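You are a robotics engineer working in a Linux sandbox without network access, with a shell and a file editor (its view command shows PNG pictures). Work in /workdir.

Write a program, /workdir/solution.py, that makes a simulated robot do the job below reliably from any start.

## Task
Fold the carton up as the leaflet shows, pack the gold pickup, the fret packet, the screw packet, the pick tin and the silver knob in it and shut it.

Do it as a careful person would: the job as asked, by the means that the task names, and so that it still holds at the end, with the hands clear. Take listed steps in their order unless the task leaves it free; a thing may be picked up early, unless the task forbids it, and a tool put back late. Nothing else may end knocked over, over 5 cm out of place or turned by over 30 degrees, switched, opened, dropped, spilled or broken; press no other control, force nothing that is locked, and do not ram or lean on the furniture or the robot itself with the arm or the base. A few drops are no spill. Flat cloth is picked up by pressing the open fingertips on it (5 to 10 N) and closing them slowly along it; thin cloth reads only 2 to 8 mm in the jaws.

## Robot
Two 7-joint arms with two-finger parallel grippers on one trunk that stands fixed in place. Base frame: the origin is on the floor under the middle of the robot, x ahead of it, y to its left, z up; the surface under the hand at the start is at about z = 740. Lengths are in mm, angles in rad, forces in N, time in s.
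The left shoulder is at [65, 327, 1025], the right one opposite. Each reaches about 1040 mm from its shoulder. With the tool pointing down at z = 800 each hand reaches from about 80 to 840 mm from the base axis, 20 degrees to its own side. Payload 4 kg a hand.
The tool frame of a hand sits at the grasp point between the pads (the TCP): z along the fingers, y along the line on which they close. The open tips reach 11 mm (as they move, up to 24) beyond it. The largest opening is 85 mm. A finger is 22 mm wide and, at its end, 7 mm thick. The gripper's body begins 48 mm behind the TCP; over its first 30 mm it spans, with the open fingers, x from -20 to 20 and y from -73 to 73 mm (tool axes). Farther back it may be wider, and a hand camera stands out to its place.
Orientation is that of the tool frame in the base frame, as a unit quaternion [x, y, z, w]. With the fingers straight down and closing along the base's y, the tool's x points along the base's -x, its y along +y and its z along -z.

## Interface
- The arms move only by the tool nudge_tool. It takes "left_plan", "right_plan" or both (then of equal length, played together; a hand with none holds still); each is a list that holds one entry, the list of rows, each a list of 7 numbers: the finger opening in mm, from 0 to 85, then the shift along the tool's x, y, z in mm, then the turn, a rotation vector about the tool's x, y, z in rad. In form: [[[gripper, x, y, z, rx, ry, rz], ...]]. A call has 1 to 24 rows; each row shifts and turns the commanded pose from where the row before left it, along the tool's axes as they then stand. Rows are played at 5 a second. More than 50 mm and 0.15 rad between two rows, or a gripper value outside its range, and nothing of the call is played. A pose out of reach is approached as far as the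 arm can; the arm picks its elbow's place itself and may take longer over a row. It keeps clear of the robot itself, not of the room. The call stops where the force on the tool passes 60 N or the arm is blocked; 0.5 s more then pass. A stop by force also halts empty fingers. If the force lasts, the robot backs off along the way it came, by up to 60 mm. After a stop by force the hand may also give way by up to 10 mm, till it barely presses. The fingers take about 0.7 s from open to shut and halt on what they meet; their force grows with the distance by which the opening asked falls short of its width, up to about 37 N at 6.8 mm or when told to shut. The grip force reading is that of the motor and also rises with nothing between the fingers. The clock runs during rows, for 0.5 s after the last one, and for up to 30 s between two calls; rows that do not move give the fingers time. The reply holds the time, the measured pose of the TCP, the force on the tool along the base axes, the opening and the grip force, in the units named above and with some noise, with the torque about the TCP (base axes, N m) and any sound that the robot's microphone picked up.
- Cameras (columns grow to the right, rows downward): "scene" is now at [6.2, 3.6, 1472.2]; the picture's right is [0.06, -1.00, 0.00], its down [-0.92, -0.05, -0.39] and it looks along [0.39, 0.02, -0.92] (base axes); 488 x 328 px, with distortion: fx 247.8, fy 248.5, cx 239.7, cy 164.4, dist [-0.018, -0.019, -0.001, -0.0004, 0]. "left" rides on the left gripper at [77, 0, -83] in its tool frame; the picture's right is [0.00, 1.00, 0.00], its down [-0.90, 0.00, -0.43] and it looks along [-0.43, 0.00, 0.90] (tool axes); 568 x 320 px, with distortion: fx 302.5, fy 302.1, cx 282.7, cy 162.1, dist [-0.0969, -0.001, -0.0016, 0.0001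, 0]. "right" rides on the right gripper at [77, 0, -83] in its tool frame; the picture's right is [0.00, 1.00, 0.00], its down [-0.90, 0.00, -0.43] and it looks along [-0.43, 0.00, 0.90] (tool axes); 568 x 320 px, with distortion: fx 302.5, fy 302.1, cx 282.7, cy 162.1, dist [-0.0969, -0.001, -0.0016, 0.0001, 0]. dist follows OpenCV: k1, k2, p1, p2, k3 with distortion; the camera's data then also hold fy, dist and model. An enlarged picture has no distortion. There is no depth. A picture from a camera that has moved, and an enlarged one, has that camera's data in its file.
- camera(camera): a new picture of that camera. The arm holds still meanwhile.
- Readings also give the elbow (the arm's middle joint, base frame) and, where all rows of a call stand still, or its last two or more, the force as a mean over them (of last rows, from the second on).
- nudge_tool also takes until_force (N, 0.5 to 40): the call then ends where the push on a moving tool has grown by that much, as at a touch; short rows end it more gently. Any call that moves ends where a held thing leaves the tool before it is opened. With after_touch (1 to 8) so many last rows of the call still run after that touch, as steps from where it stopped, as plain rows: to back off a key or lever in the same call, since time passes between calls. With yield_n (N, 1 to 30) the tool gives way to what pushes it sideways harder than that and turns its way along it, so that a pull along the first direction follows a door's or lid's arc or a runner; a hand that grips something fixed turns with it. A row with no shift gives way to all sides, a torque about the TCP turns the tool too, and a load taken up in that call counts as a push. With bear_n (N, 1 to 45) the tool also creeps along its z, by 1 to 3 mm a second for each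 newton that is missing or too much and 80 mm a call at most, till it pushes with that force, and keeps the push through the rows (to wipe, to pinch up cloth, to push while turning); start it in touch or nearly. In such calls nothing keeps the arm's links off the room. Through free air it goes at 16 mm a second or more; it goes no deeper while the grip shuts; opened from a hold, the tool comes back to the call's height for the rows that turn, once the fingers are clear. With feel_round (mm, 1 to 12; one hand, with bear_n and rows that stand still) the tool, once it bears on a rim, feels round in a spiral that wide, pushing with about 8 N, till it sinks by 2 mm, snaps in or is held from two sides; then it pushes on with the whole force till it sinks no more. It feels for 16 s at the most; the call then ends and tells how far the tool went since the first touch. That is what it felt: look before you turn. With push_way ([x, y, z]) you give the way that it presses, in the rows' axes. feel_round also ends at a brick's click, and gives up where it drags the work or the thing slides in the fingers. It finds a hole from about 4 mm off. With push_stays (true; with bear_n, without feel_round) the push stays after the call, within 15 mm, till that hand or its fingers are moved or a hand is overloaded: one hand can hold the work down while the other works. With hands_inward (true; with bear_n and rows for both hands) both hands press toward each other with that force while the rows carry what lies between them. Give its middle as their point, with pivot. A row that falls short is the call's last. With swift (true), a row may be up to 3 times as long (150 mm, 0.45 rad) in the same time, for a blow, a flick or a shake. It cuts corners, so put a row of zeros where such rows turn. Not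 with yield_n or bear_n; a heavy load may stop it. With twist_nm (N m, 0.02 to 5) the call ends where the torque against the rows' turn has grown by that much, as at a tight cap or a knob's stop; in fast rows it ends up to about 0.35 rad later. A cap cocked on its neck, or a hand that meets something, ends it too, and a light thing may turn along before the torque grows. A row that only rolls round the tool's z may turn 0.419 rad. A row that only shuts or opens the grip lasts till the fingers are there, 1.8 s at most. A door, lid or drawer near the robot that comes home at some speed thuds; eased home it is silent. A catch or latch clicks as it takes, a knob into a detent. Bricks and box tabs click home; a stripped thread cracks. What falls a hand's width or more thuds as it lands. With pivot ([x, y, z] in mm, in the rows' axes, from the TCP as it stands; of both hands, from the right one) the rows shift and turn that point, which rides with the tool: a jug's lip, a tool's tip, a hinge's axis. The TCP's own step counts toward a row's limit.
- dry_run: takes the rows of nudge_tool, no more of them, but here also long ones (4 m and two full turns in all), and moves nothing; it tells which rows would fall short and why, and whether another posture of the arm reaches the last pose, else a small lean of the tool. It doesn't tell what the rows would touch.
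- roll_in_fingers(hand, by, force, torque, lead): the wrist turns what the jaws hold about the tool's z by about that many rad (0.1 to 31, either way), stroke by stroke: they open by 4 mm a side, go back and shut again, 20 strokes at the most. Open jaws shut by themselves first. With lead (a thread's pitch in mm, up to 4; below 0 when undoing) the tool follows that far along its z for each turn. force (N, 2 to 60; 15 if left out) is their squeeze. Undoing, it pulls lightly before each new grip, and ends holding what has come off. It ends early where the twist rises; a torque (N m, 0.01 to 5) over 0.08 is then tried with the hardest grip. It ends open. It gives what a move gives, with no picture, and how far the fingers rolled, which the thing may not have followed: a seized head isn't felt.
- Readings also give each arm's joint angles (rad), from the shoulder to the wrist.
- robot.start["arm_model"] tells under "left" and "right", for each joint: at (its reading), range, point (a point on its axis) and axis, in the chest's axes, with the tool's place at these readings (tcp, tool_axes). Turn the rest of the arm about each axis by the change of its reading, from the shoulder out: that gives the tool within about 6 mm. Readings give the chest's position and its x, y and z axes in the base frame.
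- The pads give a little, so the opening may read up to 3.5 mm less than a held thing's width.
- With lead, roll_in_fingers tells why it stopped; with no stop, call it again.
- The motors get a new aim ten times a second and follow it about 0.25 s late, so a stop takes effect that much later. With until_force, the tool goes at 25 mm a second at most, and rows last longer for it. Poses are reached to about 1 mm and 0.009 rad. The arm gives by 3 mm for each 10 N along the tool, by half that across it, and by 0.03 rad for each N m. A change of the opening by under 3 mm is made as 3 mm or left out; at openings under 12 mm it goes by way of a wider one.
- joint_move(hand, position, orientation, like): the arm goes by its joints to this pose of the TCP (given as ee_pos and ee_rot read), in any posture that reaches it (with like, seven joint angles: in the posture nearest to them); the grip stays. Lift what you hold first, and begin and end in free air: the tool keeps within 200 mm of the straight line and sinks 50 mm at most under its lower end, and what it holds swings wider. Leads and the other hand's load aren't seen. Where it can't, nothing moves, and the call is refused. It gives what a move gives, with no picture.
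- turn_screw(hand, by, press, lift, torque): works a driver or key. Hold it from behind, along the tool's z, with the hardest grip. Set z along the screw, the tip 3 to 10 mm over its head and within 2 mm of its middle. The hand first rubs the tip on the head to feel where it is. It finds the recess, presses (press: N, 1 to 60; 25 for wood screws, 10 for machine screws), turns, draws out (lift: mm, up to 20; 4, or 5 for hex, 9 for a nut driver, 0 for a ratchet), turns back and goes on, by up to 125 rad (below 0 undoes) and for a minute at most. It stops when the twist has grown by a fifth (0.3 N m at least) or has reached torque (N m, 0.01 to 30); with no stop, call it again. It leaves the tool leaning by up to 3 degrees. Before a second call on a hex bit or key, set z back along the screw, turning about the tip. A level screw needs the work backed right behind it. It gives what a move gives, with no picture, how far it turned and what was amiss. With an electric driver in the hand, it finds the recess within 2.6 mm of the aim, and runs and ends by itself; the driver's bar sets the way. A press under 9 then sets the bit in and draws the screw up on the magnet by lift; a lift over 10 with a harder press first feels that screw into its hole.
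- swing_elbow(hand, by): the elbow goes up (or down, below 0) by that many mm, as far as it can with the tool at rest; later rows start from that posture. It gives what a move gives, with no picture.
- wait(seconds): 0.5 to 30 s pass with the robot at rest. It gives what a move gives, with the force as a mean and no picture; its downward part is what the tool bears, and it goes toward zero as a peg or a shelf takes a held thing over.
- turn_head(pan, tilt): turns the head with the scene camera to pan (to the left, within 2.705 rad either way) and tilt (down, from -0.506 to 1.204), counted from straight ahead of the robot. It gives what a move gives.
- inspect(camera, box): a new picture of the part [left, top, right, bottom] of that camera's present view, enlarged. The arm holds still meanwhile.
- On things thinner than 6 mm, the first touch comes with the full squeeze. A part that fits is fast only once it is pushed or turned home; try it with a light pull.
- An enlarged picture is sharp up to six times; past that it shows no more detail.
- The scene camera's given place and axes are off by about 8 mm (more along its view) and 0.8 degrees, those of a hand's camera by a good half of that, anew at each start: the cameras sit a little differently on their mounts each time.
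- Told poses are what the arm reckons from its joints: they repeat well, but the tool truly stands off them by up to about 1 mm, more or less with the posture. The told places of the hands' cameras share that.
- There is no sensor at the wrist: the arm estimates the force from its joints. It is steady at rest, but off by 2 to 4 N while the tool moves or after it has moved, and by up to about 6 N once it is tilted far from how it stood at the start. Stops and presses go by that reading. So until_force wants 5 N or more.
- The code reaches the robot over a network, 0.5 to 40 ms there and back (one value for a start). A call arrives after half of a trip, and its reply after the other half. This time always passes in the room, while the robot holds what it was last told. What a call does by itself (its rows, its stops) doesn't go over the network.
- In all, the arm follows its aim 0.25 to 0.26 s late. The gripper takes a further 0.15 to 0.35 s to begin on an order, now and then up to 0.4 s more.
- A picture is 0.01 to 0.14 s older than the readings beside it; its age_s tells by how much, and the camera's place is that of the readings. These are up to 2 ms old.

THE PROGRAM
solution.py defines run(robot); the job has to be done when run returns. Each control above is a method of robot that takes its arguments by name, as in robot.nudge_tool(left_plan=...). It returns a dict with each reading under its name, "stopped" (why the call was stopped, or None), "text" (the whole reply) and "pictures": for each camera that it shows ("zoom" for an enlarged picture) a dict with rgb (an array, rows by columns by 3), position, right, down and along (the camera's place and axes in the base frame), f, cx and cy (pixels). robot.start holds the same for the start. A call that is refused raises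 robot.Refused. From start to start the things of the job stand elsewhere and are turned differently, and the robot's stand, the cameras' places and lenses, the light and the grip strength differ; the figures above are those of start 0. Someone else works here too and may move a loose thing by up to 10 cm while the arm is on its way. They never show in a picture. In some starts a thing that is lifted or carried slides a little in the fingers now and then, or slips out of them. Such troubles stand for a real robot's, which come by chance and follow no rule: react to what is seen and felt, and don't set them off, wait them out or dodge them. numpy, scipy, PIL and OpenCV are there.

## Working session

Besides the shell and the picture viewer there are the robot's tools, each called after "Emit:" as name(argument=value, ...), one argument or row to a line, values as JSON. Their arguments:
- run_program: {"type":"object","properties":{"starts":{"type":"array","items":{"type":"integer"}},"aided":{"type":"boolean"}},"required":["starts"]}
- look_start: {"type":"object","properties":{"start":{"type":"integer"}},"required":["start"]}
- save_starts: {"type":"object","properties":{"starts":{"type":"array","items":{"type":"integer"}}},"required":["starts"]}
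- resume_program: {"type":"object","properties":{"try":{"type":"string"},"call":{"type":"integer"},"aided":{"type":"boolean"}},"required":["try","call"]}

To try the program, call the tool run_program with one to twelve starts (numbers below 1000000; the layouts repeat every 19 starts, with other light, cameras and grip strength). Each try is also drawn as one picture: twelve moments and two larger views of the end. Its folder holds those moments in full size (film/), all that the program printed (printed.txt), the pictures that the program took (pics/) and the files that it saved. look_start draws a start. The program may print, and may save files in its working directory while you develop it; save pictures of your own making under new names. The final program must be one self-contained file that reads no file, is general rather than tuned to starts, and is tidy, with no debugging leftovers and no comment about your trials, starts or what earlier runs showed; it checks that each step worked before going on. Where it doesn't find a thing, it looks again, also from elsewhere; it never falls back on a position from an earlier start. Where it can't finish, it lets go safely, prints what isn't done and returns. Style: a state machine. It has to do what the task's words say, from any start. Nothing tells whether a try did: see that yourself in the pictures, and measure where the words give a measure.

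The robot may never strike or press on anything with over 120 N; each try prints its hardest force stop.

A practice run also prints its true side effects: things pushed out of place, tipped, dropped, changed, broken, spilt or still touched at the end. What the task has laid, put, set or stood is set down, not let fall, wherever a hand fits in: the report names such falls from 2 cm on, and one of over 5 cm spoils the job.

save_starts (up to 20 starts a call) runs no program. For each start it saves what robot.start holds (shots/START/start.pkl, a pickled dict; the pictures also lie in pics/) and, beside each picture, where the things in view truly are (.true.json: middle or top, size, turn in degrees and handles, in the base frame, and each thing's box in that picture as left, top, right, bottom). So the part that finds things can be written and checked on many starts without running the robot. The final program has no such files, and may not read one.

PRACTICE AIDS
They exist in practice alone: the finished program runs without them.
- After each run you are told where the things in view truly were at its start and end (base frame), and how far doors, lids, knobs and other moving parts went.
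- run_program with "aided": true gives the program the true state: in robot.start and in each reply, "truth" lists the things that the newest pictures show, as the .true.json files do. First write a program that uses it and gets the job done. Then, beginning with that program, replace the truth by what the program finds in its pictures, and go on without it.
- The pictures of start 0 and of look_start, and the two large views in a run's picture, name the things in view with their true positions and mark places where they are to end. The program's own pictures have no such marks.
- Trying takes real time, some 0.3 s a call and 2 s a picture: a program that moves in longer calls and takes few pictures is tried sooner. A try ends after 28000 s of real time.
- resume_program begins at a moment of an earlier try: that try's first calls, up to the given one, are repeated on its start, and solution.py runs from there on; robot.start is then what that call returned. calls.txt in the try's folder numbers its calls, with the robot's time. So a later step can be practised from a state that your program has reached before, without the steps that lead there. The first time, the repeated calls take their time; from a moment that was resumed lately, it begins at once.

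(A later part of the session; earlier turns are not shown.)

```bash
cd /workdir; cat src/a_base.py src/b_carton.py src/c_vision.py
```

```text
"""Folds a mailer carton, packs five guitar parts in it and shuts it.

Lengths are in mm and angles in degrees. The carton's frame has its origin in the middle of the
base, X to the right and Y toward the lid. A crease angle is 0 where the card lies flat.
"""
import re
from typing import NamedTuple

import cv2
import numpy as np
from scipy import ndimage, optimize, sparse, spatial
from scipy.spatial.transform import Rotation

TABLE = 740.0
HANDS = ("left", "right")
OTHER = {"left": "right", "right": "left"}
SIGN = {"left": -1, "right": 1}
SHOULDER = {"left": np.array([65.0, 327.0, 1025.0]), "right": np.array([65.0, -327.0, 1025.0])}
WRIST, LEAST_STRETCH, MOST_STRETCH, TRUNK = 309.0, 265.0, 715.0, 210.0
POSTURE = [-0.3, 0.5, -0.8, 1.5, 0.35, 1.3, 2.55]
DOWN = np.array([[0.0, -1, 0], [-1, 0, 0], [0, 0, -1]])
TIP_HALF_WIDTH, TIP_THICKNESS = 11.0, 5.3


class Hitch(Exception):
    """A step went wrong and may be tried again."""


# ---------------------------------------------------------------- geometry

def sin(a):
    return np.sin(np.radians(a))


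def cos(a):
    return np.cos(np.radians(a))


def unit(v):
    return np.asarray(v, float) / np.linalg.norm(v)


def wrap(a, low=-180.0, period=360.0):
    return (a - low) % period + low


def turn(*vector):
    """The matrix of a rotation vector."""
    return cv2.Rodrigues(np.radians(np.array(vector, float)))[0]


def tip_reach(gap):
    """How far the fingertips stand beyond the TCP at this opening."""
    return float(np.interp(gap, [0, 20, 40, 50, 60, 72, 85], [24.4, 24.7, 23.0, 21.5, 19.4, 16.0, 11.2]))


class Pose(NamedTuple):
    """A hand's TCP, axes and opening."""
    p: np.ndarray
    R: np.ndarray
    gap: float

    def shifted(self, v):
        return self._replace(p=self.p + v)

    def raised(self, dz):
        return self.shifted([0, 0, dz])

    def above(self, height):
        return self.raised(max(0.0, TABLE + height - self.p[2]))

    def drawn(self, d):
        return self.shifted(-d * self.R[:, 2])

    def opened(self, gap):
        return self._replace(gap=gap)

    def stretch(self, hand):
        """The distance from the shoulder to the wrist."""
        return float(np.linalg.norm(self.drawn(WRIST).p - SHOULDER[hand]))


class Frame:
    """A frame on the table, in which hand poses are given by the place of the fingertips."""

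    def __init__(self, x, y, yaw=-90.0):
        self.place = np.array([x, y, yaw], float)
        self.origin, self.R = np.array([x, y, TABLE]), turn(0, 0, yaw)

    def point(self, v):
        return np.asarray(v, float) @ self.R.T + self.origin

    def vector(self, *v):
        return self.R @ v

    def local(self, p):
        return (np.asarray(p, float) - self.origin) @ self.R

    @staticmethod
    def axes(lean, roll):
        return turn(-lean[1], lean[0], 0) @ turn(0, 0, roll) @ DOWN

    def pose(self, tip, lean=(0, 0), roll=0, gap=0.0, pad=None):
        """The wrist leans toward X and Y by lean. With pad, tip is the pad of the finger on that side."""
        R = self.axes(lean, roll)
        side = 0 if pad is None else np.sign(R[:2, 1] @ pad) * gap / 2
        return Pose(self.point(tip - R @ [0, side, tip_reach(gap)]), self.R @ R, gap)

    def poke(self, point, normal, lean=(0, 0), roll=0):
        """Shut fingers that just touch a face at this point."""
        n = unit(normal)
        across = abs(n @ self.axes(lean, roll))
        return self.pose(point + n * (TIP_HALF_WIDTH * across[0] + TIP_THICKNESS * across[1]), lean, roll)


# ---------------------------------------------------------------- arms

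class Arms:
    """Moves the hands through poses given in the base frame."""

    # Turns are spread about the middle of each wrist's range, so that they never cross its ends.
    MIDDLE = {h: turn(0, 0, -90 - 110 * SIGN[h]) @ DOWN for h in HANDS}

    def __init__(self, robot):
        self.robot, self.reply, self.heard = robot, robot.start, ""
        self.aim = {h: self.measured(h) for h in HANDS}

    def measured(self, hand):
        R = Rotation.from_quat(self.reply[hand + "_ee_rot"]).as_matrix()
        return Pose(np.array(self.reply[hand + "_ee_pos"], float), R, float(np.clip(self.gap(hand), 0, 85)))

    def gap(self, hand):
        return float(self.reply[hand + "_gripper_width"])

    def lag(self, hand):
        """How far the hand is held off its aim."""
        return self.measured(hand).p - self.aim[hand].p

    def twisted(self, hand):
        """Whether the shoulder has swung over into its other posture, in which its range is short."""
        return self.reply[hand + "_joint angles"][1] < 0

    def sync(self, *hands):
        for h in hands:
            self.aim[h] = self.measured(h).opened(self.aim[h].gap)

    def call(self, name, **arguments):
        reply = getattr(self.robot, name)(**arguments)
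        if "left_ee_pos" in reply:
            self.reply = reply
        self.heard += "".join(re.findall(r"heard:.*", reply["text"]))
        return reply

    def wait(self, seconds):
        self.call("wait", seconds=seconds)

    def jump(self, hand, pose):
        """Goes to a pose in free air and in the working posture."""
        try:
            self.call("joint_move", hand=hand, position=pose.p.tolist(), like=POSTURE,
                      orientation=Rotation.from_matrix(pose.R).as_quat().tolist())
            self.sync(hand)
        except self.robot.Refused:
            pass
        self.move(hand, [pose])

    def move(self, hand, way, **options):
        return self.go({hand: way}, **options)

    def go(self, ways, step=45.0, carrying=False, **options):
        """Plays a list of poses for each hand that moves; the shorter list rests at its end.

        Tells whether a touch that was asked for ended the move.
        """
        rows = self.spread(ways, step)
        while rows:
            count = len(rows) % 24 or 24
            plans = {h + "_plan": [self.relative([self.aim[h]] + [row[h] for row in rows[:count]])] for h in rows[0]}
            reply = self.call("nudge_tool", **plans, **options)
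            stopped = reply["stopped"]
            number = re.search(r"row (\d+)", stopped or "")
            count = min(count, max(1, int(number[1]))) if number else count
            self.aim.update(rows[count - 1])
            wanted, rows = dict(self.aim), rows[count:]
            short = [h for h in HANDS if h + " hand out of reach" in reply["text"]]
            self.sync(*(HANDS if stopped else short))
            if stopped and "as was asked" in stopped:
                return True
            if stopped and (carrying or "left the tool" not in stopped):
                raise Hitch(stopped.split(";")[0])
            if stopped or (short and rows):
                rows = self.spread({h: [row.get(h, wanted[h]) for row in rows] or [wanted[h]] for h in HANDS}, step)
        return False

    def spread(self, ways, step):
        """Cuts the ways into rows that are short enough for the robot."""
        rows, last = [], dict(self.aim)
        for i in range(max(map(len, ways.values()))):
            goal = {h: way[min(i, len(way) - 1)] for h, way in ways.items()}
            ends = {h: Rotation.from_matrix(self.MIDDLE[h].T @ np.array([last[h].R, goal[h].R])).as_rotvec(True)
                    for h in ways}
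            length = max(max(np.linalg.norm(goal[h].p - last[h].p) / step, np.linalg.norm(b - a) / 8.2)
                         for h, (a, b) in ends.items())
            for u in np.linspace(0, 1, int(length) + 2)[1:]:
                rows.append({h: Pose(last[h].p + u * (goal[h].p - last[h].p),
                                     self.MIDDLE[h] @ turn(*(a + u * (b - a))), goal[h].gap)
                             for h, (a, b) in ends.items()})
            last = goal
        return rows

    @staticmethod
    def relative(poses):
        return [[float(b.gap), *(a.R.T @ (b.p - a.p)).tolist(), *Rotation.from_matrix(a.R.T @ b.R).as_rotvec().tolist()]
                for a, b in zip(poses, poses[1:])]


# ---------------------------------------------------------------- the carton

CARD = 2.8
MID = CARD / 2
SIDE_X, SIDE_HEIGHT, EAR_Y = 101.5, 47.8, 65.8
BASE_Y, WALL, WALL_TOP, FRONT_EDGE = 69.1, 47.0, 6.9, 167.3
LID, FLAP, WING_X, WING = 128.2, 39.2, 97.2, 39.1
LID_Y, FLAP_Y = BASE_Y + WALL, BASE_Y + WALL + LID


class Panel(NamedTuple):
    parent: str
    hinge: tuple
    outward: tuple
    outline: np.ndarray


def band(half_near, near, half_far, far):
    return np.array([(-half_near, near), (half_near, near), (half_far, far), (-half_far, far)])


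def blank_panels():
    """The panels of the flat blank, each after the one that it hangs on."""
    inner = LID_Y + WALL_TOP
    panels = {
        "base": Panel("", (0, 0), (1, 0), band(SIDE_X, -BASE_Y, SIDE_X, BASE_Y)),
        "front wall": Panel("base", (0, -BASE_Y), (0, -1), band(103, -BASE_Y, 103, -LID_Y)),
        "wall top": Panel("front wall", (0, -LID_Y), (0, -1), band(100, -LID_Y, 100, -inner)),
        "inner wall": Panel("wall top", (0, -inner), (0, -1), band(99.5, -inner, 96.5, -FRONT_EDGE)),
        "back wall": Panel("base", (0, BASE_Y), (0, 1), band(SIDE_X, BASE_Y, SIDE_X, LID_Y)),
        "lid": Panel("back wall", (0, LID_Y), (0, 1), band(WING_X, LID_Y, WING_X, FLAP_Y)),
        "flap": Panel("lid", (0, FLAP_Y), (0, 1), band(93, FLAP_Y, 81, FLAP_Y + FLAP))}
    side = [(SIDE_X, -EAR_Y), (SIDE_X + SIDE_HEIGHT, -EAR_Y), (SIDE_X + SIDE_HEIGHT, EAR_Y), (SIDE_X, EAR_Y)]
    front_ear = [(104.5, -EAR_Y), (147, -EAR_Y), (147, -104), (138, -125), (104.5, -125)]
    back_ear = [(104.5, EAR_Y), (147, EAR_Y), (147, 100), (137.5, 120), (104.5, 120)]
    wing = [(WING_X, 122.3), (105, 124), (112, 129), (121, 138), (129, 151), (WING_X + WING, 165),
            (WING_X + WING, 222.5), (WING_X, 238)]
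    for hand, s in SIGN.items():
        mirror = np.array([s, 1])
        panels[hand + " side"] = Panel("base", (s * SIDE_X, 0), (s, 0), mirror * side)
        panels[hand + " front ear"] = Panel(hand + " side", (0, -EAR_Y), (0, -1), mirror * front_ear)
        panels[hand + " back ear"] = Panel(hand + " side", (0, EAR_Y), (0, 1), mirror * back_ear)
        panels[hand + " wing"] = Panel("lid", (s * WING_X, 0), (s, 0), mirror * wing)
    return panels


PANELS = blank_panels()


def fold(angles, name, points):
    """Where points of a flat panel come to lie at these crease angles."""
    while name != "base":
        panel = PANELS[name]
        hinge, (x, y), a = np.array([*panel.hinge, MID]), panel.outward, angles.get(name, 0.0)
        points, name = (points - hinge) @ turn(y * a, -x * a, 0).T + hinge, panel.parent
    return points


def prism(outline, *levels):
    return np.vstack([np.c_[outline, np.full(len(outline), z)] for z in levels])


def slabs(angles):
    """The corners of each panel."""
    return [fold(angles, name, prism(panel.outline, 0, CARD)) for name, panel in PANELS.items()]


def rim(outline, spacing):
    """Points along a polygon's sides, short of its corners, and the sides' directions."""
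    points, ways = [], []
    for a, b in zip(outline, np.roll(outline, -1, 0)):
        count = int(np.linalg.norm(b - a) / spacing)
        points += [a + (b - a) * (i + 1) / (count + 1) for i in range(count)]
        ways += [unit(b - a)] * count
    return np.array(points), np.array(ways)


# ---------------------------------------------------------------- pictures

class Camera:
    """What has been learnt about a camera: its true seat on the mount and how it renders the table."""

    def __init__(self, spread):
        self.mount, self.spread, self.green = np.zeros(6), np.repeat(spread, 3), None


class Picture:
    def __init__(self, data, camera):
        self.data, self.camera = data, camera
        self.axes = np.array([data["right"], data["down"], data["along"]], float)
        rgb = cv2.GaussianBlur(np.asarray(data["rgb"], np.float32), (0, 0), 0.7) + 4
        self.light = rgb.sum(2)
        red, green, blue = cv2.split(np.log(rgb))
        tone = np.dstack([green - red, green - blue])
        if camera.green is None:
            camera.green = self.commonest_green(tone)
        self.tone = tone - camera.green
        self.table = np.hypot(self.tone[..., 0] / 0.13, self.tone[..., 1] / 0.16) < 1
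        self.card = np.hypot((self.tone[..., 0] + 0.41) / 0.17, (self.tone[..., 1] - 0.07) / 0.2) < 1

    @staticmethod
    def commonest_green(tone):
        a, b = tone.reshape(-1, 2).T
        counts, across, down = np.histogram2d(a, b, 50, [[0.04, 0.54], [0.1, 0.6]])
        i, j = np.unravel_index(ndimage.gaussian_filter(counts, 2).argmax(), counts.shape)
        return np.array([across[i], down[j]], np.float32) + 0.005

    def seat(self, mount=None):
        mount = self.camera.mount if mount is None else mount
        return self.data["position"] + mount[:3] @ self.axes, turn(*mount[3:]) @ self.axes

    def project(self, points, mount=None):
        position, axes = self.seat(mount)
        d = (points - position) @ axes.T
        x, y = np.moveaxis(d[..., :2] / np.maximum(d[..., 2:], 1), -1, 0)
        k1, k2, p1, p2, k3 = self.data.get("dist", np.zeros(5))
        r = np.minimum(x * x + y * y, 2)
        x, y = x * k + 2 * p1 * x * y + p2 * (r + 2 * x * x), y * k + p1 * (r + 2 * y * y) + 2 * p2 * x * y
        return np.stack([self.data["cx"] + self.data["f"] * x,
                         self.data["cy"] + self.data.get("fy", self.data["f"]) * y], -1)

    def cast(self, points, height=0.0):
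        """Where the rays through these points meet a level plane over the table."""
        position = self.seat()[0]
        return position + (points - position) * (TABLE + height - position[2]) / (points[..., 2:] - position[2])

    def ground(self, pixel, height):
        """The point at this height over the table that a pixel shows."""
        position, axes = self.seat()
        aim = np.array(pixel, float)
        for _ in range(4):
            point = position + np.r_[(aim - [self.data["cx"], self.data["cy"]]) / self.data["f"], 1] @ axes * 100
            aim += pixel - self.project(point)
        return self.cast(point, height)

    def scale(self, point):
        """Pixels to the mm at a point."""
        position, axes = self.seat()
        return self.data["f"] / ((point - position) @ axes[2])

    @staticmethod
    def sample(image, pixels, outside=0.0):
        return cv2.remap(image.astype(np.float32), pixels.astype(np.float32), None, cv2.INTER_LINEAR,
                         borderValue=outside)

    def cover(self, solids):
        """The mask of convex solids given by their corners."""
        return hulls(self.table.shape, [self.project(s) for s in solids])


def hulls(shape, polygons):
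    mask = np.zeros(shape, np.uint8)
    for corners in polygons:
        hull = cv2.convexHull(np.round(16 * np.clip(corners, -1e4, 1e4)).astype(np.int32))
        cv2.fillConvexPoly(mask, hull, 1, shift=4)
    return mask


CELL = 4.0
GRID_X, GRID_Y = np.arange(100, 1100, CELL), np.arange(-640, 640, CELL)
GRID = np.stack(np.broadcast_arrays(GRID_X[:, None], GRID_Y, TABLE), -1)


def cells(points):
    """Column and row of points in the table's grid."""
    return (points[..., 1::-1] - [GRID_Y[0], GRID_X[0]]) / CELL


def search_carton(picture, angles, guess, yaws):
    """The place at which the carton's shape best matches the card seen against the table."""
    seen = picture.sample(picture.card * 1.0 - picture.table, picture.project(GRID))
    half, best = 90, (-np.inf, None)
    seen = np.pad(seen, half)
    for yaw in yaws:
        frame = Frame(*guess[:2], yaw)
        shape = hulls((2 * half + 1,) * 2,
                      [cells(picture.cast(frame.point(s))) - cells(frame.origin) + half for s in slabs(angles)])
        template = 2.0 * shape - cv2.dilate(shape, np.ones((11, 11), np.uint8))
        _, score, _, (j, i) = cv2.minMaxLoc(cv2.matchTemplate(seen, template.astype(np.float32), cv2.TM_CCORR))
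        best = max(best, (score / abs(template).sum(), (GRID_X[i], GRID_Y[j], yaw)))
    return np.array(best[1], float), best[0]


def outline_marks(picture, frame, angles, names, span):
    """Pairs points on the outline of these panels with the border of the table's colour nearby.

    Gives the points in the carton's frame, the pixels found, the outward normals and the number sought.
    """
    points, normals = [], []
    for name in names:
        flat, ways = rim(PANELS[name].outline, 5)
        low, high, ahead = (fold(angles, name, prism(p, z)) for p, z in ((flat, 0), (flat, CARD), (flat + ways, 0)))
        a, b, c = (picture.project(frame.point(p)) for p in (low, high, ahead))
        across = (c - a)[:, ::-1] * [1, -1] / np.linalg.norm(c - a + 1e-9, axis=1, keepdims=True)
        for n in (across, -across):
            points.append(np.where(((b - a) * n).sum(1, keepdims=True) > 0, high, low))
            normals.append(n)
    points, normals = np.vstack(points), np.vstack(normals)
    pixels, scale = picture.project(frame.point(points)), picture.scale(frame.origin)
    cover = picture.cover([frame.point(s) for s in slabs(angles)])
    beyond = pixels[:, None] + normals[:, None] * np.array([[2.0], [2 + 3 * scale], [2 + 6 * scale]])
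    outer = picture.sample(cover, beyond, 1).max(1) < 0.5
    points, normals, pixels = points[outer], normals[outer], pixels[outer]
    if not len(points):
        return points, pixels, normals, 0

    steps = np.arange(-round(span * scale) - 4, round(span * scale) + 4.1, 0.5)
    line = pixels[:, None] + steps[:, None] * normals[:, None]
    greenness = np.clip(picture.sample(picture.tone[..., 0], line), -0.5, 0.1)
    rise = ndimage.gaussian_filter1d(greenness, 2, order=1)
    table, card = picture.sample(picture.table, line), picture.sample(picture.card, line)
    rise *= (np.roll(table, -6, 1) > 0.5) & (np.roll(np.maximum(card, greenness < -0.25), 6, 1) > 0.5)
    rise[:, :7] = rise[:, -7:] = 0
    found = rise.max(1) > 0.02
    peak = np.clip(rise - 0.6 * rise.max(1, keepdims=True), 0, None)
    peak *= abs(np.arange(len(steps)) - rise.argmax(1)[:, None]) < 5
    offset = peak[found] @ steps / peak[found].sum(1)
    return points[found], pixels[found] + offset[:, None] * normals[found], normals[found], len(found)


def fit_outline(pictures, place, angles, names=tuple(PANELS), free_place=True, free_mount=False, spans=(12, 5, 3)):
    """Fits the carton's place, the camera's seat or both to the outline in pictures of one camera.

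    Gives the place and the share of the outline that was met within 2 mm.
    """
    camera = pictures[0].camera
    values = np.r_[place, camera.mount, 0.0]
    free = np.r_[[free_place] * 3, [free_mount] * 6, True]

    def misses(v):
        frame = Frame(*v[:3])
        return np.concatenate([((p.project(frame.point(points), v[3:9]) - pixels) * normals).sum(1)
                               / p.scale(frame.origin) + v[9] for p, (points, pixels, normals, _) in zip(pictures, marks)])

    def residuals(x):
        values[free] = x
        miss = misses(values)
        return np.r_[miss / (1 + (miss / (span / 4)) ** 2) ** 0.25 / 2, values[3:9] / camera.spread, values[9],
                     (values[:3] - place) / 100]

    for span in spans:
        marks = [outline_marks(p, Frame(*values[:3]), angles, names, span) for p in pictures]
        values[free] = optimize.least_squares(residuals, values[free], method="trf", x_scale="jac", max_nfev=15).x
        camera.mount = values[3:9].copy()
    return values[:3], (abs(misses(values)) < 2).sum() / max(20, sum(m[3] for m in marks))


def paint(picture, frame, angles, names, canvas):
    """Draws panels into a picture of labels and one of nearness. Panels that lie in one plane share a label."""
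    labels, nearest = canvas
    for name in names:
        root = name
        while root != "base" and abs(angles.get(root, 0)) < 8:
            root = PANELS[root].parent
        corners = frame.point(fold(angles, name, prism(PANELS[name].outline, 0, CARD)))
        pixels, nearness = picture.project(corners), picture.scale(corners)
        low, high = (np.clip(p, 0, labels.shape[::-1]).astype(int) for p in (pixels.min(0), pixels.max(0) + 2))
        window = np.s_[low[1]:high[1], low[0]:high[0]]
        if (high <= low).any():
            continue
        rows, columns = np.ogrid[window]
        whole = np.arange(len(corners))
        for part, label in zip([whole, *np.split(whole, 2)], np.array([100, 1, 1]) + list(PANELS).index(root)):
            a, b, c = np.linalg.lstsq(np.c_[pixels[part], np.ones(len(part))], nearness[part], rcond=None)[0]
            near = np.clip(a * columns + b * rows + c, nearness.min(), nearness.max())
            shown = (hulls(near.shape, [pixels[part] - low]) > 0) & (near > nearest[window])
            labels[window][shown], nearest[window][shown] = label, near[shown]
    return canvas


def best_shape(picture, frame, angles, shapes):
    """Of these settings of some creases, the one whose edges and outline best match the picture."""
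    moving = []
    for name, panel in PANELS.items():
        if name in shapes[0] or panel.parent in moving:
            moving.append(name)
    blank = np.zeros(picture.light.shape, np.uint8), np.zeros(picture.light.shape)
    still = paint(picture, frame, angles, [name for name in PANELS if name not in moving], blank)
    shading, hue = (ndimage.gaussian_gradient_magnitude(i, 0.7) for i in (np.log(picture.light), picture.tone[..., 0]))
    edges = np.minimum(np.maximum(shading * ~picture.table, hue) / 0.07, 1) - 0.3
    card = 0.2 * (picture.card * 1.0 - picture.table)

    def score(shape):
        labels = paint(picture, frame, {**angles, **shape}, moving, [layer.copy() for layer in still])[0]
        lines = cv2.morphologyEx(labels, cv2.MORPH_GRADIENT, np.ones((2, 2), np.uint8))
        return edges[lines > 0].sum() + card[labels > 0].sum()

    return max(shapes, key=score)


class Eyes:
    def __init__(self, arms):
        self.arms, self.whole = arms, None
        self.cameras = {"scene": Camera([6.0, 0.7]), "left": Camera([4.0, 0.4]), "right": Camera([4.0, 0.4])}

    def shoot(self, name):
        return Picture(self.arms.call("camera", camera=name)["pictures"][name], self.cameras[name])

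    def turn_head(self, pan, tilt):
        self.arms.call("turn_head", pan=pan, tilt=tilt)
        self.whole = self.shoot("scene")

    def view(self, points, tiles=1):
        """An enlarged scene picture round these points, put together from tiles by tiles parts."""
        limit = np.array(self.whole.table.shape[::-1])
        pixels = np.clip(self.whole.project(points), 0, limit)
        size = limit * np.clip(np.ptp(pixels, axis=0) / limit, 0.2, 1).max()
        corner = np.clip((pixels.min(0) + pixels.max(0) - size) / 2, 0, limit - size)
        parts = []
        for index in np.ndindex(tiles, tiles):
            box = np.r_[corner + size * index / tiles - 3, corner + size * np.add(index, 1) / tiles + 3]
            box = np.clip(box, 0, np.r_[limit, limit]).astype(int).tolist()
            parts.append(self.arms.call("inspect", camera="scene", box=box)["pictures"]["zoom"])
        return Picture(self.stitch(parts), self.cameras["scene"])

    @staticmethod
    def stitch(parts):
        f = parts[0]["f"]
        starts = np.array([[-p["cx"], -p["cy"]] for p in parts]) * [[f / p["f"]] for p in parts]
        ends = starts + [np.array(p["rgb"].shape[1::-1]) * f / p["f"] for p in parts]
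        low = starts.min(0)
        canvas = np.zeros((*(ends.max(0) - low).astype(int)[::-1], 3), np.uint8)
        for part, start in zip(parts, starts):
            cv2.warpAffine(np.asarray(part["rgb"], np.uint8), np.c_[np.eye(2) * f / part["f"], start - low],
                           canvas.shape[1::-1], canvas, borderMode=cv2.BORDER_TRANSPARENT)
        return {**parts[0], "rgb": canvas, "cx": -low[0], "cy": -low[1]}
```

```bash
cd /workdir; cat src/d_items.py src/e_moves.py
```

```text
# ---------------------------------------------------------------- the things to pack

class Kind(NamedTuple):
    size: tuple
    round: bool
    colour: str
    slot: tuple


KINDS = {"fret packet": Kind((30, 70, 18), False, "teal", (-3.5, 12)),
         "gold pickup": Kind((37, 69, 23), False, "yellow", (-58, 16)),
         "pick tin": Kind((44, 44, 17), True, "red", (55, 28)),
         "screw packet": Kind((36, 50, 20), False, "yellow", (55, -24)),
         "silver knob": Kind((19, 19, 20), True, "silver", (-52, -34))}

# Least and greatest log(green / red) and log(green / blue), counted from those of the table.
COLOURS = {"teal": ((0.05, -1.0), (2.0, -0.12)), "yellow": ((-0.68, 0.36), (-0.2, 2.0)),
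           "red": ((-3.0, -0.4), (-0.6, 0.2)), "silver": ((-0.36, -0.35), (-0.12, 0.02))}


class Item(NamedTuple):
    """A thing as it lies: place is x, y and the direction of its width."""
    name: str
    place: np.ndarray
    size: tuple
    match: float = 0.0

    @property
    def round(self):
        return KINDS[self.name].round and abs(self.size[0] - self.size[1]) < 3

    def outline(self, margin=0.0):
        a, b = self.size[0] / 2 + margin, self.size[1] / 2 + margin
        around = np.arange(0, 360, 30)
        return a * np.c_[cos(around), sin(around)] if self.round else band(a, -b, a, b)

    def solid(self, margin=0.0):
        return Frame(*self.place).point(prism(self.outline(margin), 0, self.size[2]))

    def showing(self, margin=0.0):
        """The part that stands out in pictures: the knob's side mirrors whatever it stands on."""
        if KINDS[self.name].colour == "silver":
            return Frame(*self.place).point(prism(self.outline(margin), 14.5, 17))
        return self.solid(margin)


def climb(score, start, steps):
    """Maximises a function by trying steps along each axis and halving them."""
    best, value, steps = np.array(start, float), score(start), np.array(steps, float)
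    while steps[0] > 0.4:
        trials = [best + s * move for move in np.diag(steps) if move.any() for s in (1, -1)]
        values = [score(trial) for trial in trials]
        if max(values) > value:
            best, value = trials[np.argmax(values)], max(values)
        else:
            steps /= 2
    return best


def fit_item(picture, item, own, plain):
    """Lays a thing's shape over the pixels that may belong to it and rates the match."""
    middle = Frame(*item.place).point([0, 0, 10])
    half = int((20 + item.size[1] * 0.8) * picture.scale(middle))
    corner = np.round(picture.project(middle)).astype(int) - half
    window = np.dstack(np.meshgrid(*(c + np.arange(2 * half) for c in corner)))
    own, body = picture.sample(own, window), picture.sample(own | plain, window)
    clutter = np.maximum(body, 0.5 * picture.sample(~picture.table & ~picture.card, window, 2))

    def mask(place, margin=0.0):
        return hulls(own.shape, [picture.project(item._replace(place=place).showing(margin)) - corner]) > 0

    def score(place):
        inside = mask(place)
        return (body[inside] + 0.2 * own[inside]).sum() / max(inside.sum(), 1) + 0.3 * (inside * body).sum() / body.sum()

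    starts = [item.place] if item.round else [item.place + [0, 0, a] for a in range(0, 180, 15)]
    place = climb(score, max(starts, key=score), (4, 4, 0 if item.round else 8))
    inside, ring = mask(place), mask(place, 8) & ~mask(place, 3)
    if not mask(place, -3).any() or not ring.any():
        return item
    match = 2 * body[inside].mean() - 1 - clutter[ring].mean() - 2 * max(0.0, 0.25 - own[inside].mean())
    if KINDS[item.name].colour == "silver":
        # Unlike the other small parts, the dome has a highlight, no hole and no dark skirt. In the box it mirrors card.
        light, card = picture.sample(picture.light, window, 1), picture.sample(picture.card, window)
        light /= np.median((light / (1 + 0.4 * card))[ring])
        dim, middling, peak = np.percentile(light[mask(place, -3)], [10, 50, 100])
        match += 0.1 + 2 * (card * (1 - body))[inside].mean() * card[ring].mean() ** 0.5
        match -= 2 * max(0.0, 1 - dim) + 0.7 * max(0.0, 2 - peak) + 2 * max(0.0, 1.35 - peak / middling)
        match -= 3 * (light[mask(place, 3)] < 0.55).mean()
    return item._replace(place=place, match=float(match))


def find_items(picture, carton_cover, allowed, least=0.5):
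    """The best match for each thing whose place is allowed, with no patch given to two of them."""
    near_carton = cv2.dilate(carton_cover, np.ones((5, 5), np.uint8)) > 0
    foreground = ~picture.table & ~(picture.card & near_carton)
    masks = {colour: foreground & (cv2.inRange(picture.tone, *bounds) > 0) for colour, bounds in COLOURS.items()}
    masks["silver"] &= picture.light > 0.9 * cv2.blur(picture.light, (61, 61))
    plain = foreground & ~masks["teal"] & ~masks["yellow"] & ~masks["red"]
    fits = []
    for name, kind in KINDS.items():
        own, (w, l, h) = masks[kind.colour], kind.size
        patches = cv2.morphologyEx(own.astype(np.uint8), cv2.MORPH_OPEN, np.ones((3, 3), np.uint8))
        _, _, stats, middles = cv2.connectedComponentsWithStats(patches)
        for area, middle in zip(stats[1:, cv2.CC_STAT_AREA], middles[1:]):
            point = picture.ground(middle, h * 0.7)
            if not allowed(point) or not 0.1 < area / picture.scale(point) ** 2 / (w * l) < 5:
                continue
            fit = fit_item(picture, Item(name, np.r_[point[:2], 0], kind.size), own, plain)
            fits.append(fit)
            if 0.1 < fit.match < 0.7 and kind.colour != "silver":
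                tipped = fit_item(picture, fit._replace(size=(h, l, w)), own, plain)
                fits.append(tipped._replace(match=tipped.match - 0.15))
    found = {}
    for fit in sorted(fits, key=lambda f: -f.match):
        taken = any(np.linalg.norm(fit.place[:2] - other.place[:2]) < 22 for other in found.values())
        if fit.match > least and fit.name not in found and not taken:
            found[fit.name] = fit
    return found


# ---------------------------------------------------------------- the hands' ways round the carton

class Edge(NamedTuple):
    """How a flat panel is taken up by its edge, and where the other hand pins the card meanwhile."""
    hand: str
    hinge: tuple
    width: float
    roll: float
    leans: tuple
    pin: tuple
    pin_lean: tuple


EDGES = {"inner wall": Edge("right", (20, -119.5), FRONT_EDGE - 119.5, -90, (20, 20), (-3, 45), (-3, 30)),
         "flap": Edge("left", (-30, FLAP_Y), FLAP, 90, (14, 14), (30, 150), (18, -20)),
         **{h + " side": Edge(h, (s * SIDE_X, 15), SIDE_HEIGHT, 0, (18, 30), (s * 4, -18), (-s * 25, -6))
            for h, s in SIGN.items()},
         **{h + " wing": Edge(h, (s * WING_X, 195), WING, 0, (18, 30), (-s * 5, 165), (-s * 25, -6))
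            for h, s in SIGN.items()}}


def pad_at(frame, name, distance, z, lean=6.5, gap=36):
    """The outer finger's pad at this distance beyond a panel's crease."""
    edge, out = EDGES[name], np.array(PANELS[name].outward)
    return frame.pose([*(edge.hinge + distance * out), z], lean * out, edge.roll, gap, out)


def load_way(frame, name, press):
    """The pad comes down beside the cut edge and presses against it."""
    w = EDGES[name].width
    return [pad_at(frame, name, w + d, z)
            for d, z in ((6, 30), (6, 5), (6, -1.5), (6, -1.5), (1, -1.5), (-2, -1.5), (-press, -1.5), (-press, -1.5))]


def flick_way(frame, name, press):
    """The pad swings the edge up by friction, far enough to leave the crease bent."""
    w = EDGES[name].width
    r = w - press
    return ([pad_at(frame, name, r * cos(a), (r + 4) * sin(a)) for a in (17, 36, 56)]
            + [pad_at(frame, name, r * cos(56), w + 12, 10)])


def under_way(frame, name):
    """The pad goes round the raised edge and in under it."""
    w, lean = EDGES[name].width, EDGES[name].leans[0]
    return [pad_at(frame, name, d, z, lean) for d, z in ((w + 11, w + 12), (w + 11, 4), (w - 10, 4))]


def arc_way(frame, name, angles):
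    """The pad follows the panel's outer face through these crease angles."""
    r = EDGES[name].width - 10
    return [pad_at(frame, name, r * cos(a) + MID * sin(a), MID + r * sin(a) - MID * cos(a),
                   np.interp(a, [40, 100], EDGES[name].leans)) for a in angles]


def ear_way(frame, sx, sy, angles):
    """Shut fingers swing an ear of a standing side inward."""
    way = []
    for a in angles:
        along, normal = np.array([-sx * sin(a), sy * cos(a)]), np.array([sx * cos(a), sy * sin(a)])
        tip = [sx * SIDE_X, sy * EAR_Y] + 44 * along + normal * (MID + abs(normal) @ [12, TIP_HALF_WIDTH])
        way.append(frame.pose([*tip, 12], (0, sy * np.interp(a, [0, 90], [0, 10]))))
    return way


def face_point(angles, name, y):
    """A point on the middle line of a panel's outer face, and that face's normal."""
    point, beyond = fold(angles, name, np.array([[0, y, 0], [0, y, -1.0]]))
    return point, beyond - point


def inner_wall_point(wall, top, r):
    return face_point({"front wall": wall, "wall top": top, "inner wall": top}, "inner wall", -LID_Y - WALL_TOP - r)


def front_way(frame):
    """The front finger's pad stands the front wall up by the inner wall."""
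    return [frame.pose(inner_wall_point(wall, top, 32)[0] + [20, 0, 0], (0, -lean), -90, 40, (0, -1))
            for wall, top, lean in ((10, 5, 20), (20, 10, 20), (30, 14, 20), (42, 19, 20), (54, 23, 22), (66, 28, 26),
                                    (78, 33, 30), (88, 38, 30), (88, 45, 30))]


def roll_way(frame, half_rolled):
    """The back finger rolls the inner wall over while the front finger keeps the front wall upright."""
    def by_back(y, z, lean, gap):
        return frame.pose([40, y, z], (0, -lean), -90, gap, (0, 1))

    def by_front(wall, off=0.0):
        point, normal = face_point({"front wall": wall}, "front wall", -BASE_Y - 24)
        return frame.pose(point + off * normal + [40, 0, 0], (0, -32), -90, 62, (0, -1))

    way = []
    for wall, top, lean, r in ((46, 18, 25, 34), (58, 23, 25, 35), (70, 28, 25, 36), (80, 32, 25, 36), (90, 37, 25, 36),
                               (90, 45, 22, 36), (90, 52, 18, 35), (90, 60, 12, 32), (90, 68, 6, 28)):
        point, normal = inner_wall_point(wall, top, r)
        _, y, z = point + normal * TIP_THICKNESS * max(0, -normal @ [0, cos(lean), sin(lean)])
        way += [by_back(y, z, lean, min(50, (y + 71) / cos(lean)) if top > 35 else 50)] * 2
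    if half_rolled:
        way = [by_front(45, 14).shifted(frame.vector(0, -22, 90)), by_front(45, 14).shifted(frame.vector(0, -22, 35)),
               by_front(45, 14)] + [by_front(wall) for wall in (45, 60, 75, 88)] + way[12:]
    else:
        way = [by_back(-145, 115, 15, 50), by_back(-145, 64, 20, 50)] + way
    return way + [by_back(-48.5, z, 0, 22) for z in (20, 20, 9, 9)]


def over_front(frame, x, z, gap, rock=0.0):
    """The jaws astride the doubled front wall."""
    return frame.pose([x, -BASE_Y + WALL_TOP / 2, z], (rock, 0), -90, gap)


def on_front(frame, z):
    """Shut fingers on the wall top's left end, leaning away from the other hand."""
    return frame.poke(np.array([-75, -BASE_Y + WALL_TOP / 2, z]), [0, 0, 1], (-35, 0))


def with_back_wall(frame, pose, angle):
    """A pose over the flat lid, carried along as the back wall rises."""
    hinge, R = frame.point([0, BASE_Y, MID]), frame.R @ turn(angle, 0, 0) @ frame.R.T
    return Pose(hinge + R @ (pose.p - hinge), R @ pose.R, pose.gap)


def behind_lid(frame, x, angles, lean, roll):
    """Shut fingers behind the lid's far end as lid and back wall swing up as one."""
    way = []
    for a in angles:
        y, z = [BASE_Y, MID] + 174 * np.array([cos(a), sin(a)]) - 20 * np.array([sin(lean), cos(lean)])
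        way.append(frame.poke(np.array([x, y, max(z, 3)]), [0, cos(lean), -sin(lean)], (0, lean), roll))
    return way


def on_lid(frame, x, back, lid, lean, roll):
    """Shut fingers on the lid's outer face."""
    point, normal = face_point({"back wall": back, "lid": lid}, "lid", LID_Y + 106)
    return frame.poke(point + [x, 0, 0], normal, (0, lean), roll)


def on_flap(frame, lid, flap, off=0.0, shift=0.0):
    """The rear edge of the shut fingertips on the flap's outer face."""
    point, normal = face_point({"back wall": 90, "lid": lid, "flap": flap}, "flap", FLAP_Y + 27)
    return rear_edge(frame, *(point + off * normal + [0, shift, 0])[1:])


def rear_edge(frame, y, z):
    return frame.pose([0, y - TIP_HALF_WIDTH * cos(10), z - TIP_HALF_WIDTH * sin(10)], (0, -10))


def astride_lid(frame, lid, back=0.0):
    """One fingertip backs the back wall while the other holds the lid down."""
    rear = np.array([0, BASE_Y + MID + back, 35.0])
    point, normal = face_point({"back wall": 90, "lid": lid}, "lid", LID_Y)
    lean = 90 - lid + np.degrees(np.arcsin((point - rear) @ normal / 70))
    return frame.pose(rear, (0, lean), 90, 70, (0, 1))
```

```bash
cd /workdir; cat src/f_plan.py
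```

```text
# ---------------------------------------------------------------- planning

def distance_to(mask):
    return ndimage.distance_transform_edt(mask == 0) * CELL if mask.any() else np.full(mask.shape, 1e3)


def footprint(solids):
    return hulls(GRID.shape[:2], [cells(s) for s in solids])


def lookup(field, points):
    column, row = np.moveaxis(np.round(cells(points)).astype(int), -1, 0)
    return field[np.clip(row, 0, field.shape[0] - 1), np.clip(column, 0, field.shape[1] - 1)]


def placed(places, points):
    """Flat points of the carton at each of many places."""
    c, s = cos(places[..., 2:]), sin(places[..., 2:])
    x, y = np.transpose(points)
    return np.stack([places[..., :1] + c * x - s * y, places[..., 1:2] + s * x + c * y], -1)


class TableMap:
    """Distances to the table's edge, to the things that must stay put and to the things to pack."""

    def __init__(self, picture, frame, angles, items):
        self.frame, self.items = frame, items
        self.solids = [frame.point(s) for s in slabs(angles)]
        pixels = picture.project(GRID)
        table = picture.sample(picture.table, pixels) > 0.5
        known = picture.sample(picture.cover(self.solids + [item.solid() for item in items.values()]), pixels) > 0
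        top = hulls(table.shape, [np.argwhere(self.large(ndimage.binary_opening(table), 150))[:, ::-1]])
        self.edge = distance_to(1 - top) - distance_to(top)
        fixed = ndimage.binary_opening((self.edge > 10) & ~table & (distance_to(known) > 9), np.ones((2, 2)))
        self.low, self.tall = distance_to(fixed), distance_to(self.large(fixed, 900))
        self.to_item = {name: distance_to(footprint([item.solid()])) for name, item in items.items()}
        self.walls = np.vstack([frame.point(fold(angles, name, prism(rim(panel.outline, 5)[0], MID)))
                                for name, panel in PANELS.items()])

    @staticmethod
    def large(mask, least):
        labels = ndimage.label(mask)[0]
        return mask & (np.bincount(labels.ravel()) >= least)[labels]

    def room(self, pose, apart_from):
        """The least gap between a hand and anything but the named thing."""
        half, tip = pose.gap / 2, tip_reach(pose.gap)
        balls = np.array([(x, s * (half + y), tip + z, r) for s in (1, -1) for x, y, z, r in FINGER_BALLS] + HAND_BALLS)
        middles, radii = balls[:, :3] @ pose.R.T + pose.p, balls[:, 3]
        height = middles[:, 2] - radii - TABLE
        near = np.min([lookup(field, middles) for name, field in self.to_item.items() if name != apart_from]
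                      + [lookup(self.low, middles)], 0)
        gaps = np.minimum(np.maximum(near - radii, height - 26), lookup(self.tall, middles) - radii)
        walls = spatial.distance.cdist(middles, self.walls[self.walls[:, 2] > TABLE + 6])
        return min(gaps.min(), (walls.min(1, initial=1e3) - radii).min(), height[-len(HAND_BALLS):].min())


# The hand as balls: x, y, z and radius in the tool's axes, those of a finger counted from its pad's end.
FINGER_BALLS = [(-5, 5, -7, 7), (5, 5, -7, 7), (0, 6, -25, 11), (0, 16, -50, 17)]
HAND_BALLS = [(0, 55, -62, 20), (0, -55, -62, 20), (0, 0, -90, 42), (0, 0, -140, 48), (0, 0, -200, 48),
              (0, 0, -260, 48), (80, 0, -100, 24), (55, 30, -153, 28), (55, -30, -153, 28), (-45, 0, -104, 22)]


class Site(NamedTuple):
    """What a stage of the work asks of the carton's place. Points are in the carton's frame."""
    ideal: tuple
    least: tuple
    most: tuple
    clear: list
    headroom: list
    carried: list
    extremes: list


def strip(a, b):
    return list(np.linspace(a, b, int(np.linalg.norm(np.subtract(b, a)) / 15) + 2))


HOME = Frame(0, 0, 0)
BLANK_SITE = Site((465, 165, -90), (440, 20, -106), (530, 270, -76),
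                  clear=strip((-180, -110), (-180, 110)) + strip((180, -110), (180, 110)) + strip((0, -195), (40, -195)),
                  headroom=strip((-200, 190), (200, 190)),
                  carried=[(5, -180), (35, -180), (-162, 0), (-162, 30), (162, 0), (162, 30), (-95, -90), (95, -90),
                           (-110, 230), (110, 230)],
                  extremes=[("right", ear_way(HOME, 1, 1, [140])[0]), ("left", ear_way(HOME, -1, -1, [90])[0]),
                            ("left", HOME.pose([-3, 45, 0], (-3, 30))), ("right", under_way(HOME, "inner wall")[1])])
BOX_SITE = Site((395, 180, -90), (360, 40, -102), (430, 270, -78),
                clear=strip((-160, 100), (-160, 220)) + strip((160, 100), (160, 220)) + strip((-60, 305), (0, 305)),
                headroom=strip((-90, 340), (70, 340)) + strip((-240, 230), (240, 230)),
                carried=[(-100, -68), (100, -68), (-148, 182), (-148, 208), (148, 182), (148, 208), (-30, 297)],
                extremes=[("left", behind_lid(HOME, -30, [14], 22, 0)[0]), ("right", HOME.pose([-58, 16, 30])),
                          ("right", flick_way(HOME, "right wing", 10)[2]), ("left", HOME.pose([-96, 130, 110], (4, -37))),
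                          ("right", HOME.pose([0, -85, 15], (12, -12)))])


class Route:
    """The best place for a stage of the work and a clear way there for the carton."""

    def __init__(self, table, site, goal=None):
        self.table, self.site, start = table, site, table.frame.place
        shape = footprint(table.solids)
        border = max(cv2.findContours(shape, cv2.RETR_EXTERNAL, cv2.CHAIN_APPROX_NONE)[0], key=len)[::4, 0]
        self.border = table.frame.local(GRID[border[:, 1], border[:, 0]])[:, :2]
        self.to_items = np.min([*table.to_item.values(), np.full(shape.shape, 1e3)], 0)
        steps = np.array([10.0, 10.0, 4.0])
        origin = start if goal is None else goal
        ranges = [o + d * np.arange(np.floor((min(a, s) - o) / d) - 3, np.ceil((max(b, s) - o) / d) + 4)
                  for a, b, s, o, d in zip(site.least, site.most, start, origin, steps)]
        nodes = np.stack(np.meshgrid(*ranges, indexing="ij"), -1)
        index = np.arange(nodes[..., 0].size).reshape(nodes.shape[:3])
        nodes = nodes.reshape(-1, 3)
        a = np.concatenate([np.delete(index, -1, k).ravel() for k in range(3)])
        b = np.concatenate([np.delete(index, 0, k).ravel() for k in range(3)])
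        toll = 1 + self.risk(nodes)
        graph = sparse.csr_matrix(((toll[a] + toll[b]) / 2, (a, b)), shape=(len(nodes),) * 2)
        first = np.linalg.norm((nodes - start) / steps, axis=1).argmin()
        cost, before = sparse.csgraph.dijkstra(graph, False, first, return_predecessors=True)
        if goal is None:
            ends = np.flatnonzero(((nodes >= site.least) & (nodes <= site.most)).all(1))
            way = [ends[np.argmin(0.05 * cost[ends] + self.unfitness(nodes[ends]))]]
        else:
            way = [np.linalg.norm(nodes - goal, axis=1).argmin()]
        while way[-1] != first:
            way.append(before[way[-1]])
        self.way, self.goal = nodes[way[::-1]], nodes[way[0]]

    def risk(self, places):
        border = placed(places, self.border)
        fixed, loose, edge = (lookup(f, border).min(-1) for f in (self.table.low, self.to_items, self.table.edge))
        return np.maximum(0, 22 - fixed) ** 2 + 0.5 * np.maximum(0, 18 - loose) + 0.3 * np.maximum(0, -40 - edge)

    def unfitness(self, places):
        table, site = self.table, self.site
        clear = placed(places, np.vstack([self.border, site.clear]))
        lacks = [18 - lookup(table.low, clear), 12 - lookup(table.tall, placed(places, site.headroom)),
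                 12 - lookup(table.edge, placed(places, site.carried))]
        for hand, pose in site.extremes:
            wrist = pose.drawn(WRIST).p
            over = placed(places, [wrist[:2]])
            stretch = np.hypot(np.linalg.norm(over - SHOULDER[hand][:2], axis=-1), wrist[2] - SHOULDER[hand][2])
            lacks += [stretch - MOST_STRETCH, LEAST_STRETCH - stretch, TRUNK - np.linalg.norm(over, axis=-1)]
        crowding = sum(np.clip(20 - lookup(field, clear).min(-1), 0, 10) for field in table.to_item.values())
        return ((((places - site.ideal) / [20, 45, 6]) ** 2).sum(-1) + 0.4 * crowding
                + sum(0.15 * np.maximum(0, lack.max(-1)) ** 2 for lack in lacks))

    def leg(self, longest):
        """The farthest place on the way that a straight move of this length reaches as safely."""
        start, risks = self.table.frame.place, self.risk(self.way)
        for i in range(len(self.way) - 1, 0, -1):
            if self.risk(np.linspace(start, self.way[i], 15)).max() <= risks[:i + 1].max() + 2:
                break
        else:
            i = min(1, len(self.way) - 1)
        move = self.way[i] - start
        return start + move * min(1, longest / max(travel(move), 1))

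    def swept(self):
        """The cells that the carton and the hands will need."""
        last = np.vstack([self.border, self.site.clear])
        return footprint([*placed(self.way, self.border), placed(self.goal, last)])

    def in_the_way(self):
        """The things that the carton would come nearer to than is safe."""
        last = placed(self.goal, np.vstack([self.border, self.site.clear]))
        inside = footprint([self.table.frame.point(prism(self.border, 0))])
        names = []
        for name, field in self.table.to_item.items():
            gaps = lookup(field, placed(self.way, self.border)).min(-1)
            on_card = lookup(inside, self.table.items[name].place) and gaps[0] > 14
            if on_card or lookup(field, last).min() < 10 or gaps.min() < min(6, gaps[0] - 3):
                names.append(name)
        return names


def travel(move):
    """The length of a move of the carton, its turn included."""
    return float(np.hypot(*move[:2]) + 1.6 * abs(move[2]))


class Grasp(NamedTuple):
    """A way to take a thing: the direction in which the jaws close, the lean and the openings."""
    item: Item
    yaw: float
    lean: tuple
    width: float
    gap: float

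    @property
    def upright(self):
        return self.lean == (0, 0) and self.width == self.item.size[0]

    def pose(self, place=None, yaw=None, floor=0.0):
        frame = Frame(*(self.item.place if place is None else place)[:2], self.yaw if yaw is None else yaw)
        z = floor + 4.5 + TIP_HALF_WIDTH * abs(sin(self.lean[1])) + (self.width / 2 + 5) * abs(sin(self.lean[0]))
        return frame.pose([0, z * np.tan(np.radians(self.lean[1])) - 10 * sin(self.lean[1]), z], self.lean,
                          gap=self.width).opened(self.gap)


def in_reach(pose):
    return LEAST_STRETCH < pose.stretch("right") < MOST_STRETCH and np.hypot(*pose.drawn(WRIST).p[:2]) > TRUNK


def best_grasp(table, item):
    """The cost and the grasp by which the right hand takes a thing most safely."""
    if item.round:
        ways = [(yaw, item.size[0]) for yaw in range(-90, -290, -15)]
    else:
        ways = [(wrap(item.place[2] + 90 * k, -290), item.size[k % 2]) for k in range(4)]
    options = []
    for yaw, width in ways:
        for lean in ((side, pitch) for side in (0, -8, 8) for pitch in range(-50, 51, 5)):
            effort = (abs(lean[1]) + 3 * abs(lean[0]) + 30 * (lean != (0, 0)) + 45 * (width != item.size[0])
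                      + abs(yaw + 110) / 60)
            options += [(effort + 10 * (spare < 20), Grasp(item, yaw, lean, width, min(85, width + spare)))
                        for spare in (26, 12) if yaw <= -80]
    best = (np.inf, None)
    for effort, grasp in sorted(options, key=lambda option: option[0]):
        if effort >= best[0]:
            break
        pose = grasp.pose()
        if in_reach(pose) and in_reach(pose.raised(80)):
            room = min(table.room(pose.raised(dz), item.name) for dz in (0, 40, 80))
            best = min(best, (effort + max(0, 8 - room) ** 2, grasp), key=lambda option: option[0])
    return best


def free_spot(table, grasp, needed):
    """The nearest place with room round it, off the needed cells, from which a thing is easy to take."""
    others = [field for name, field in table.to_item.items() if name != grasp.item.name]
    room = np.min([table.low, table.tall - 60, table.edge + 15, distance_to(needed), *others], 0)
    room -= grasp.item.size[1] / 2
    upright = np.linalg.norm(GRID[..., :2] - SHOULDER["right"][:2], axis=-1)
    cost = (np.linalg.norm(GRID[..., :2] - grasp.item.place[:2], axis=-1) + 0.5 * np.maximum(0, 45 - room) ** 2
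            + 20 * np.maximum(0, abs(upright - 490) - 170))[::3, ::3]
    for point in GRID[::3, ::3].reshape(-1, 3)[np.argsort(cost, None)[:400]]:
        pose = grasp.pose(point)
        if in_reach(pose) and in_reach(pose.raised(80)) and lookup(room, point) > 10 \
                and table.room(pose, grasp.item.name) > 5:
            return point
    raise Hitch(f"there is no free place for the {grasp.item.name}")
```

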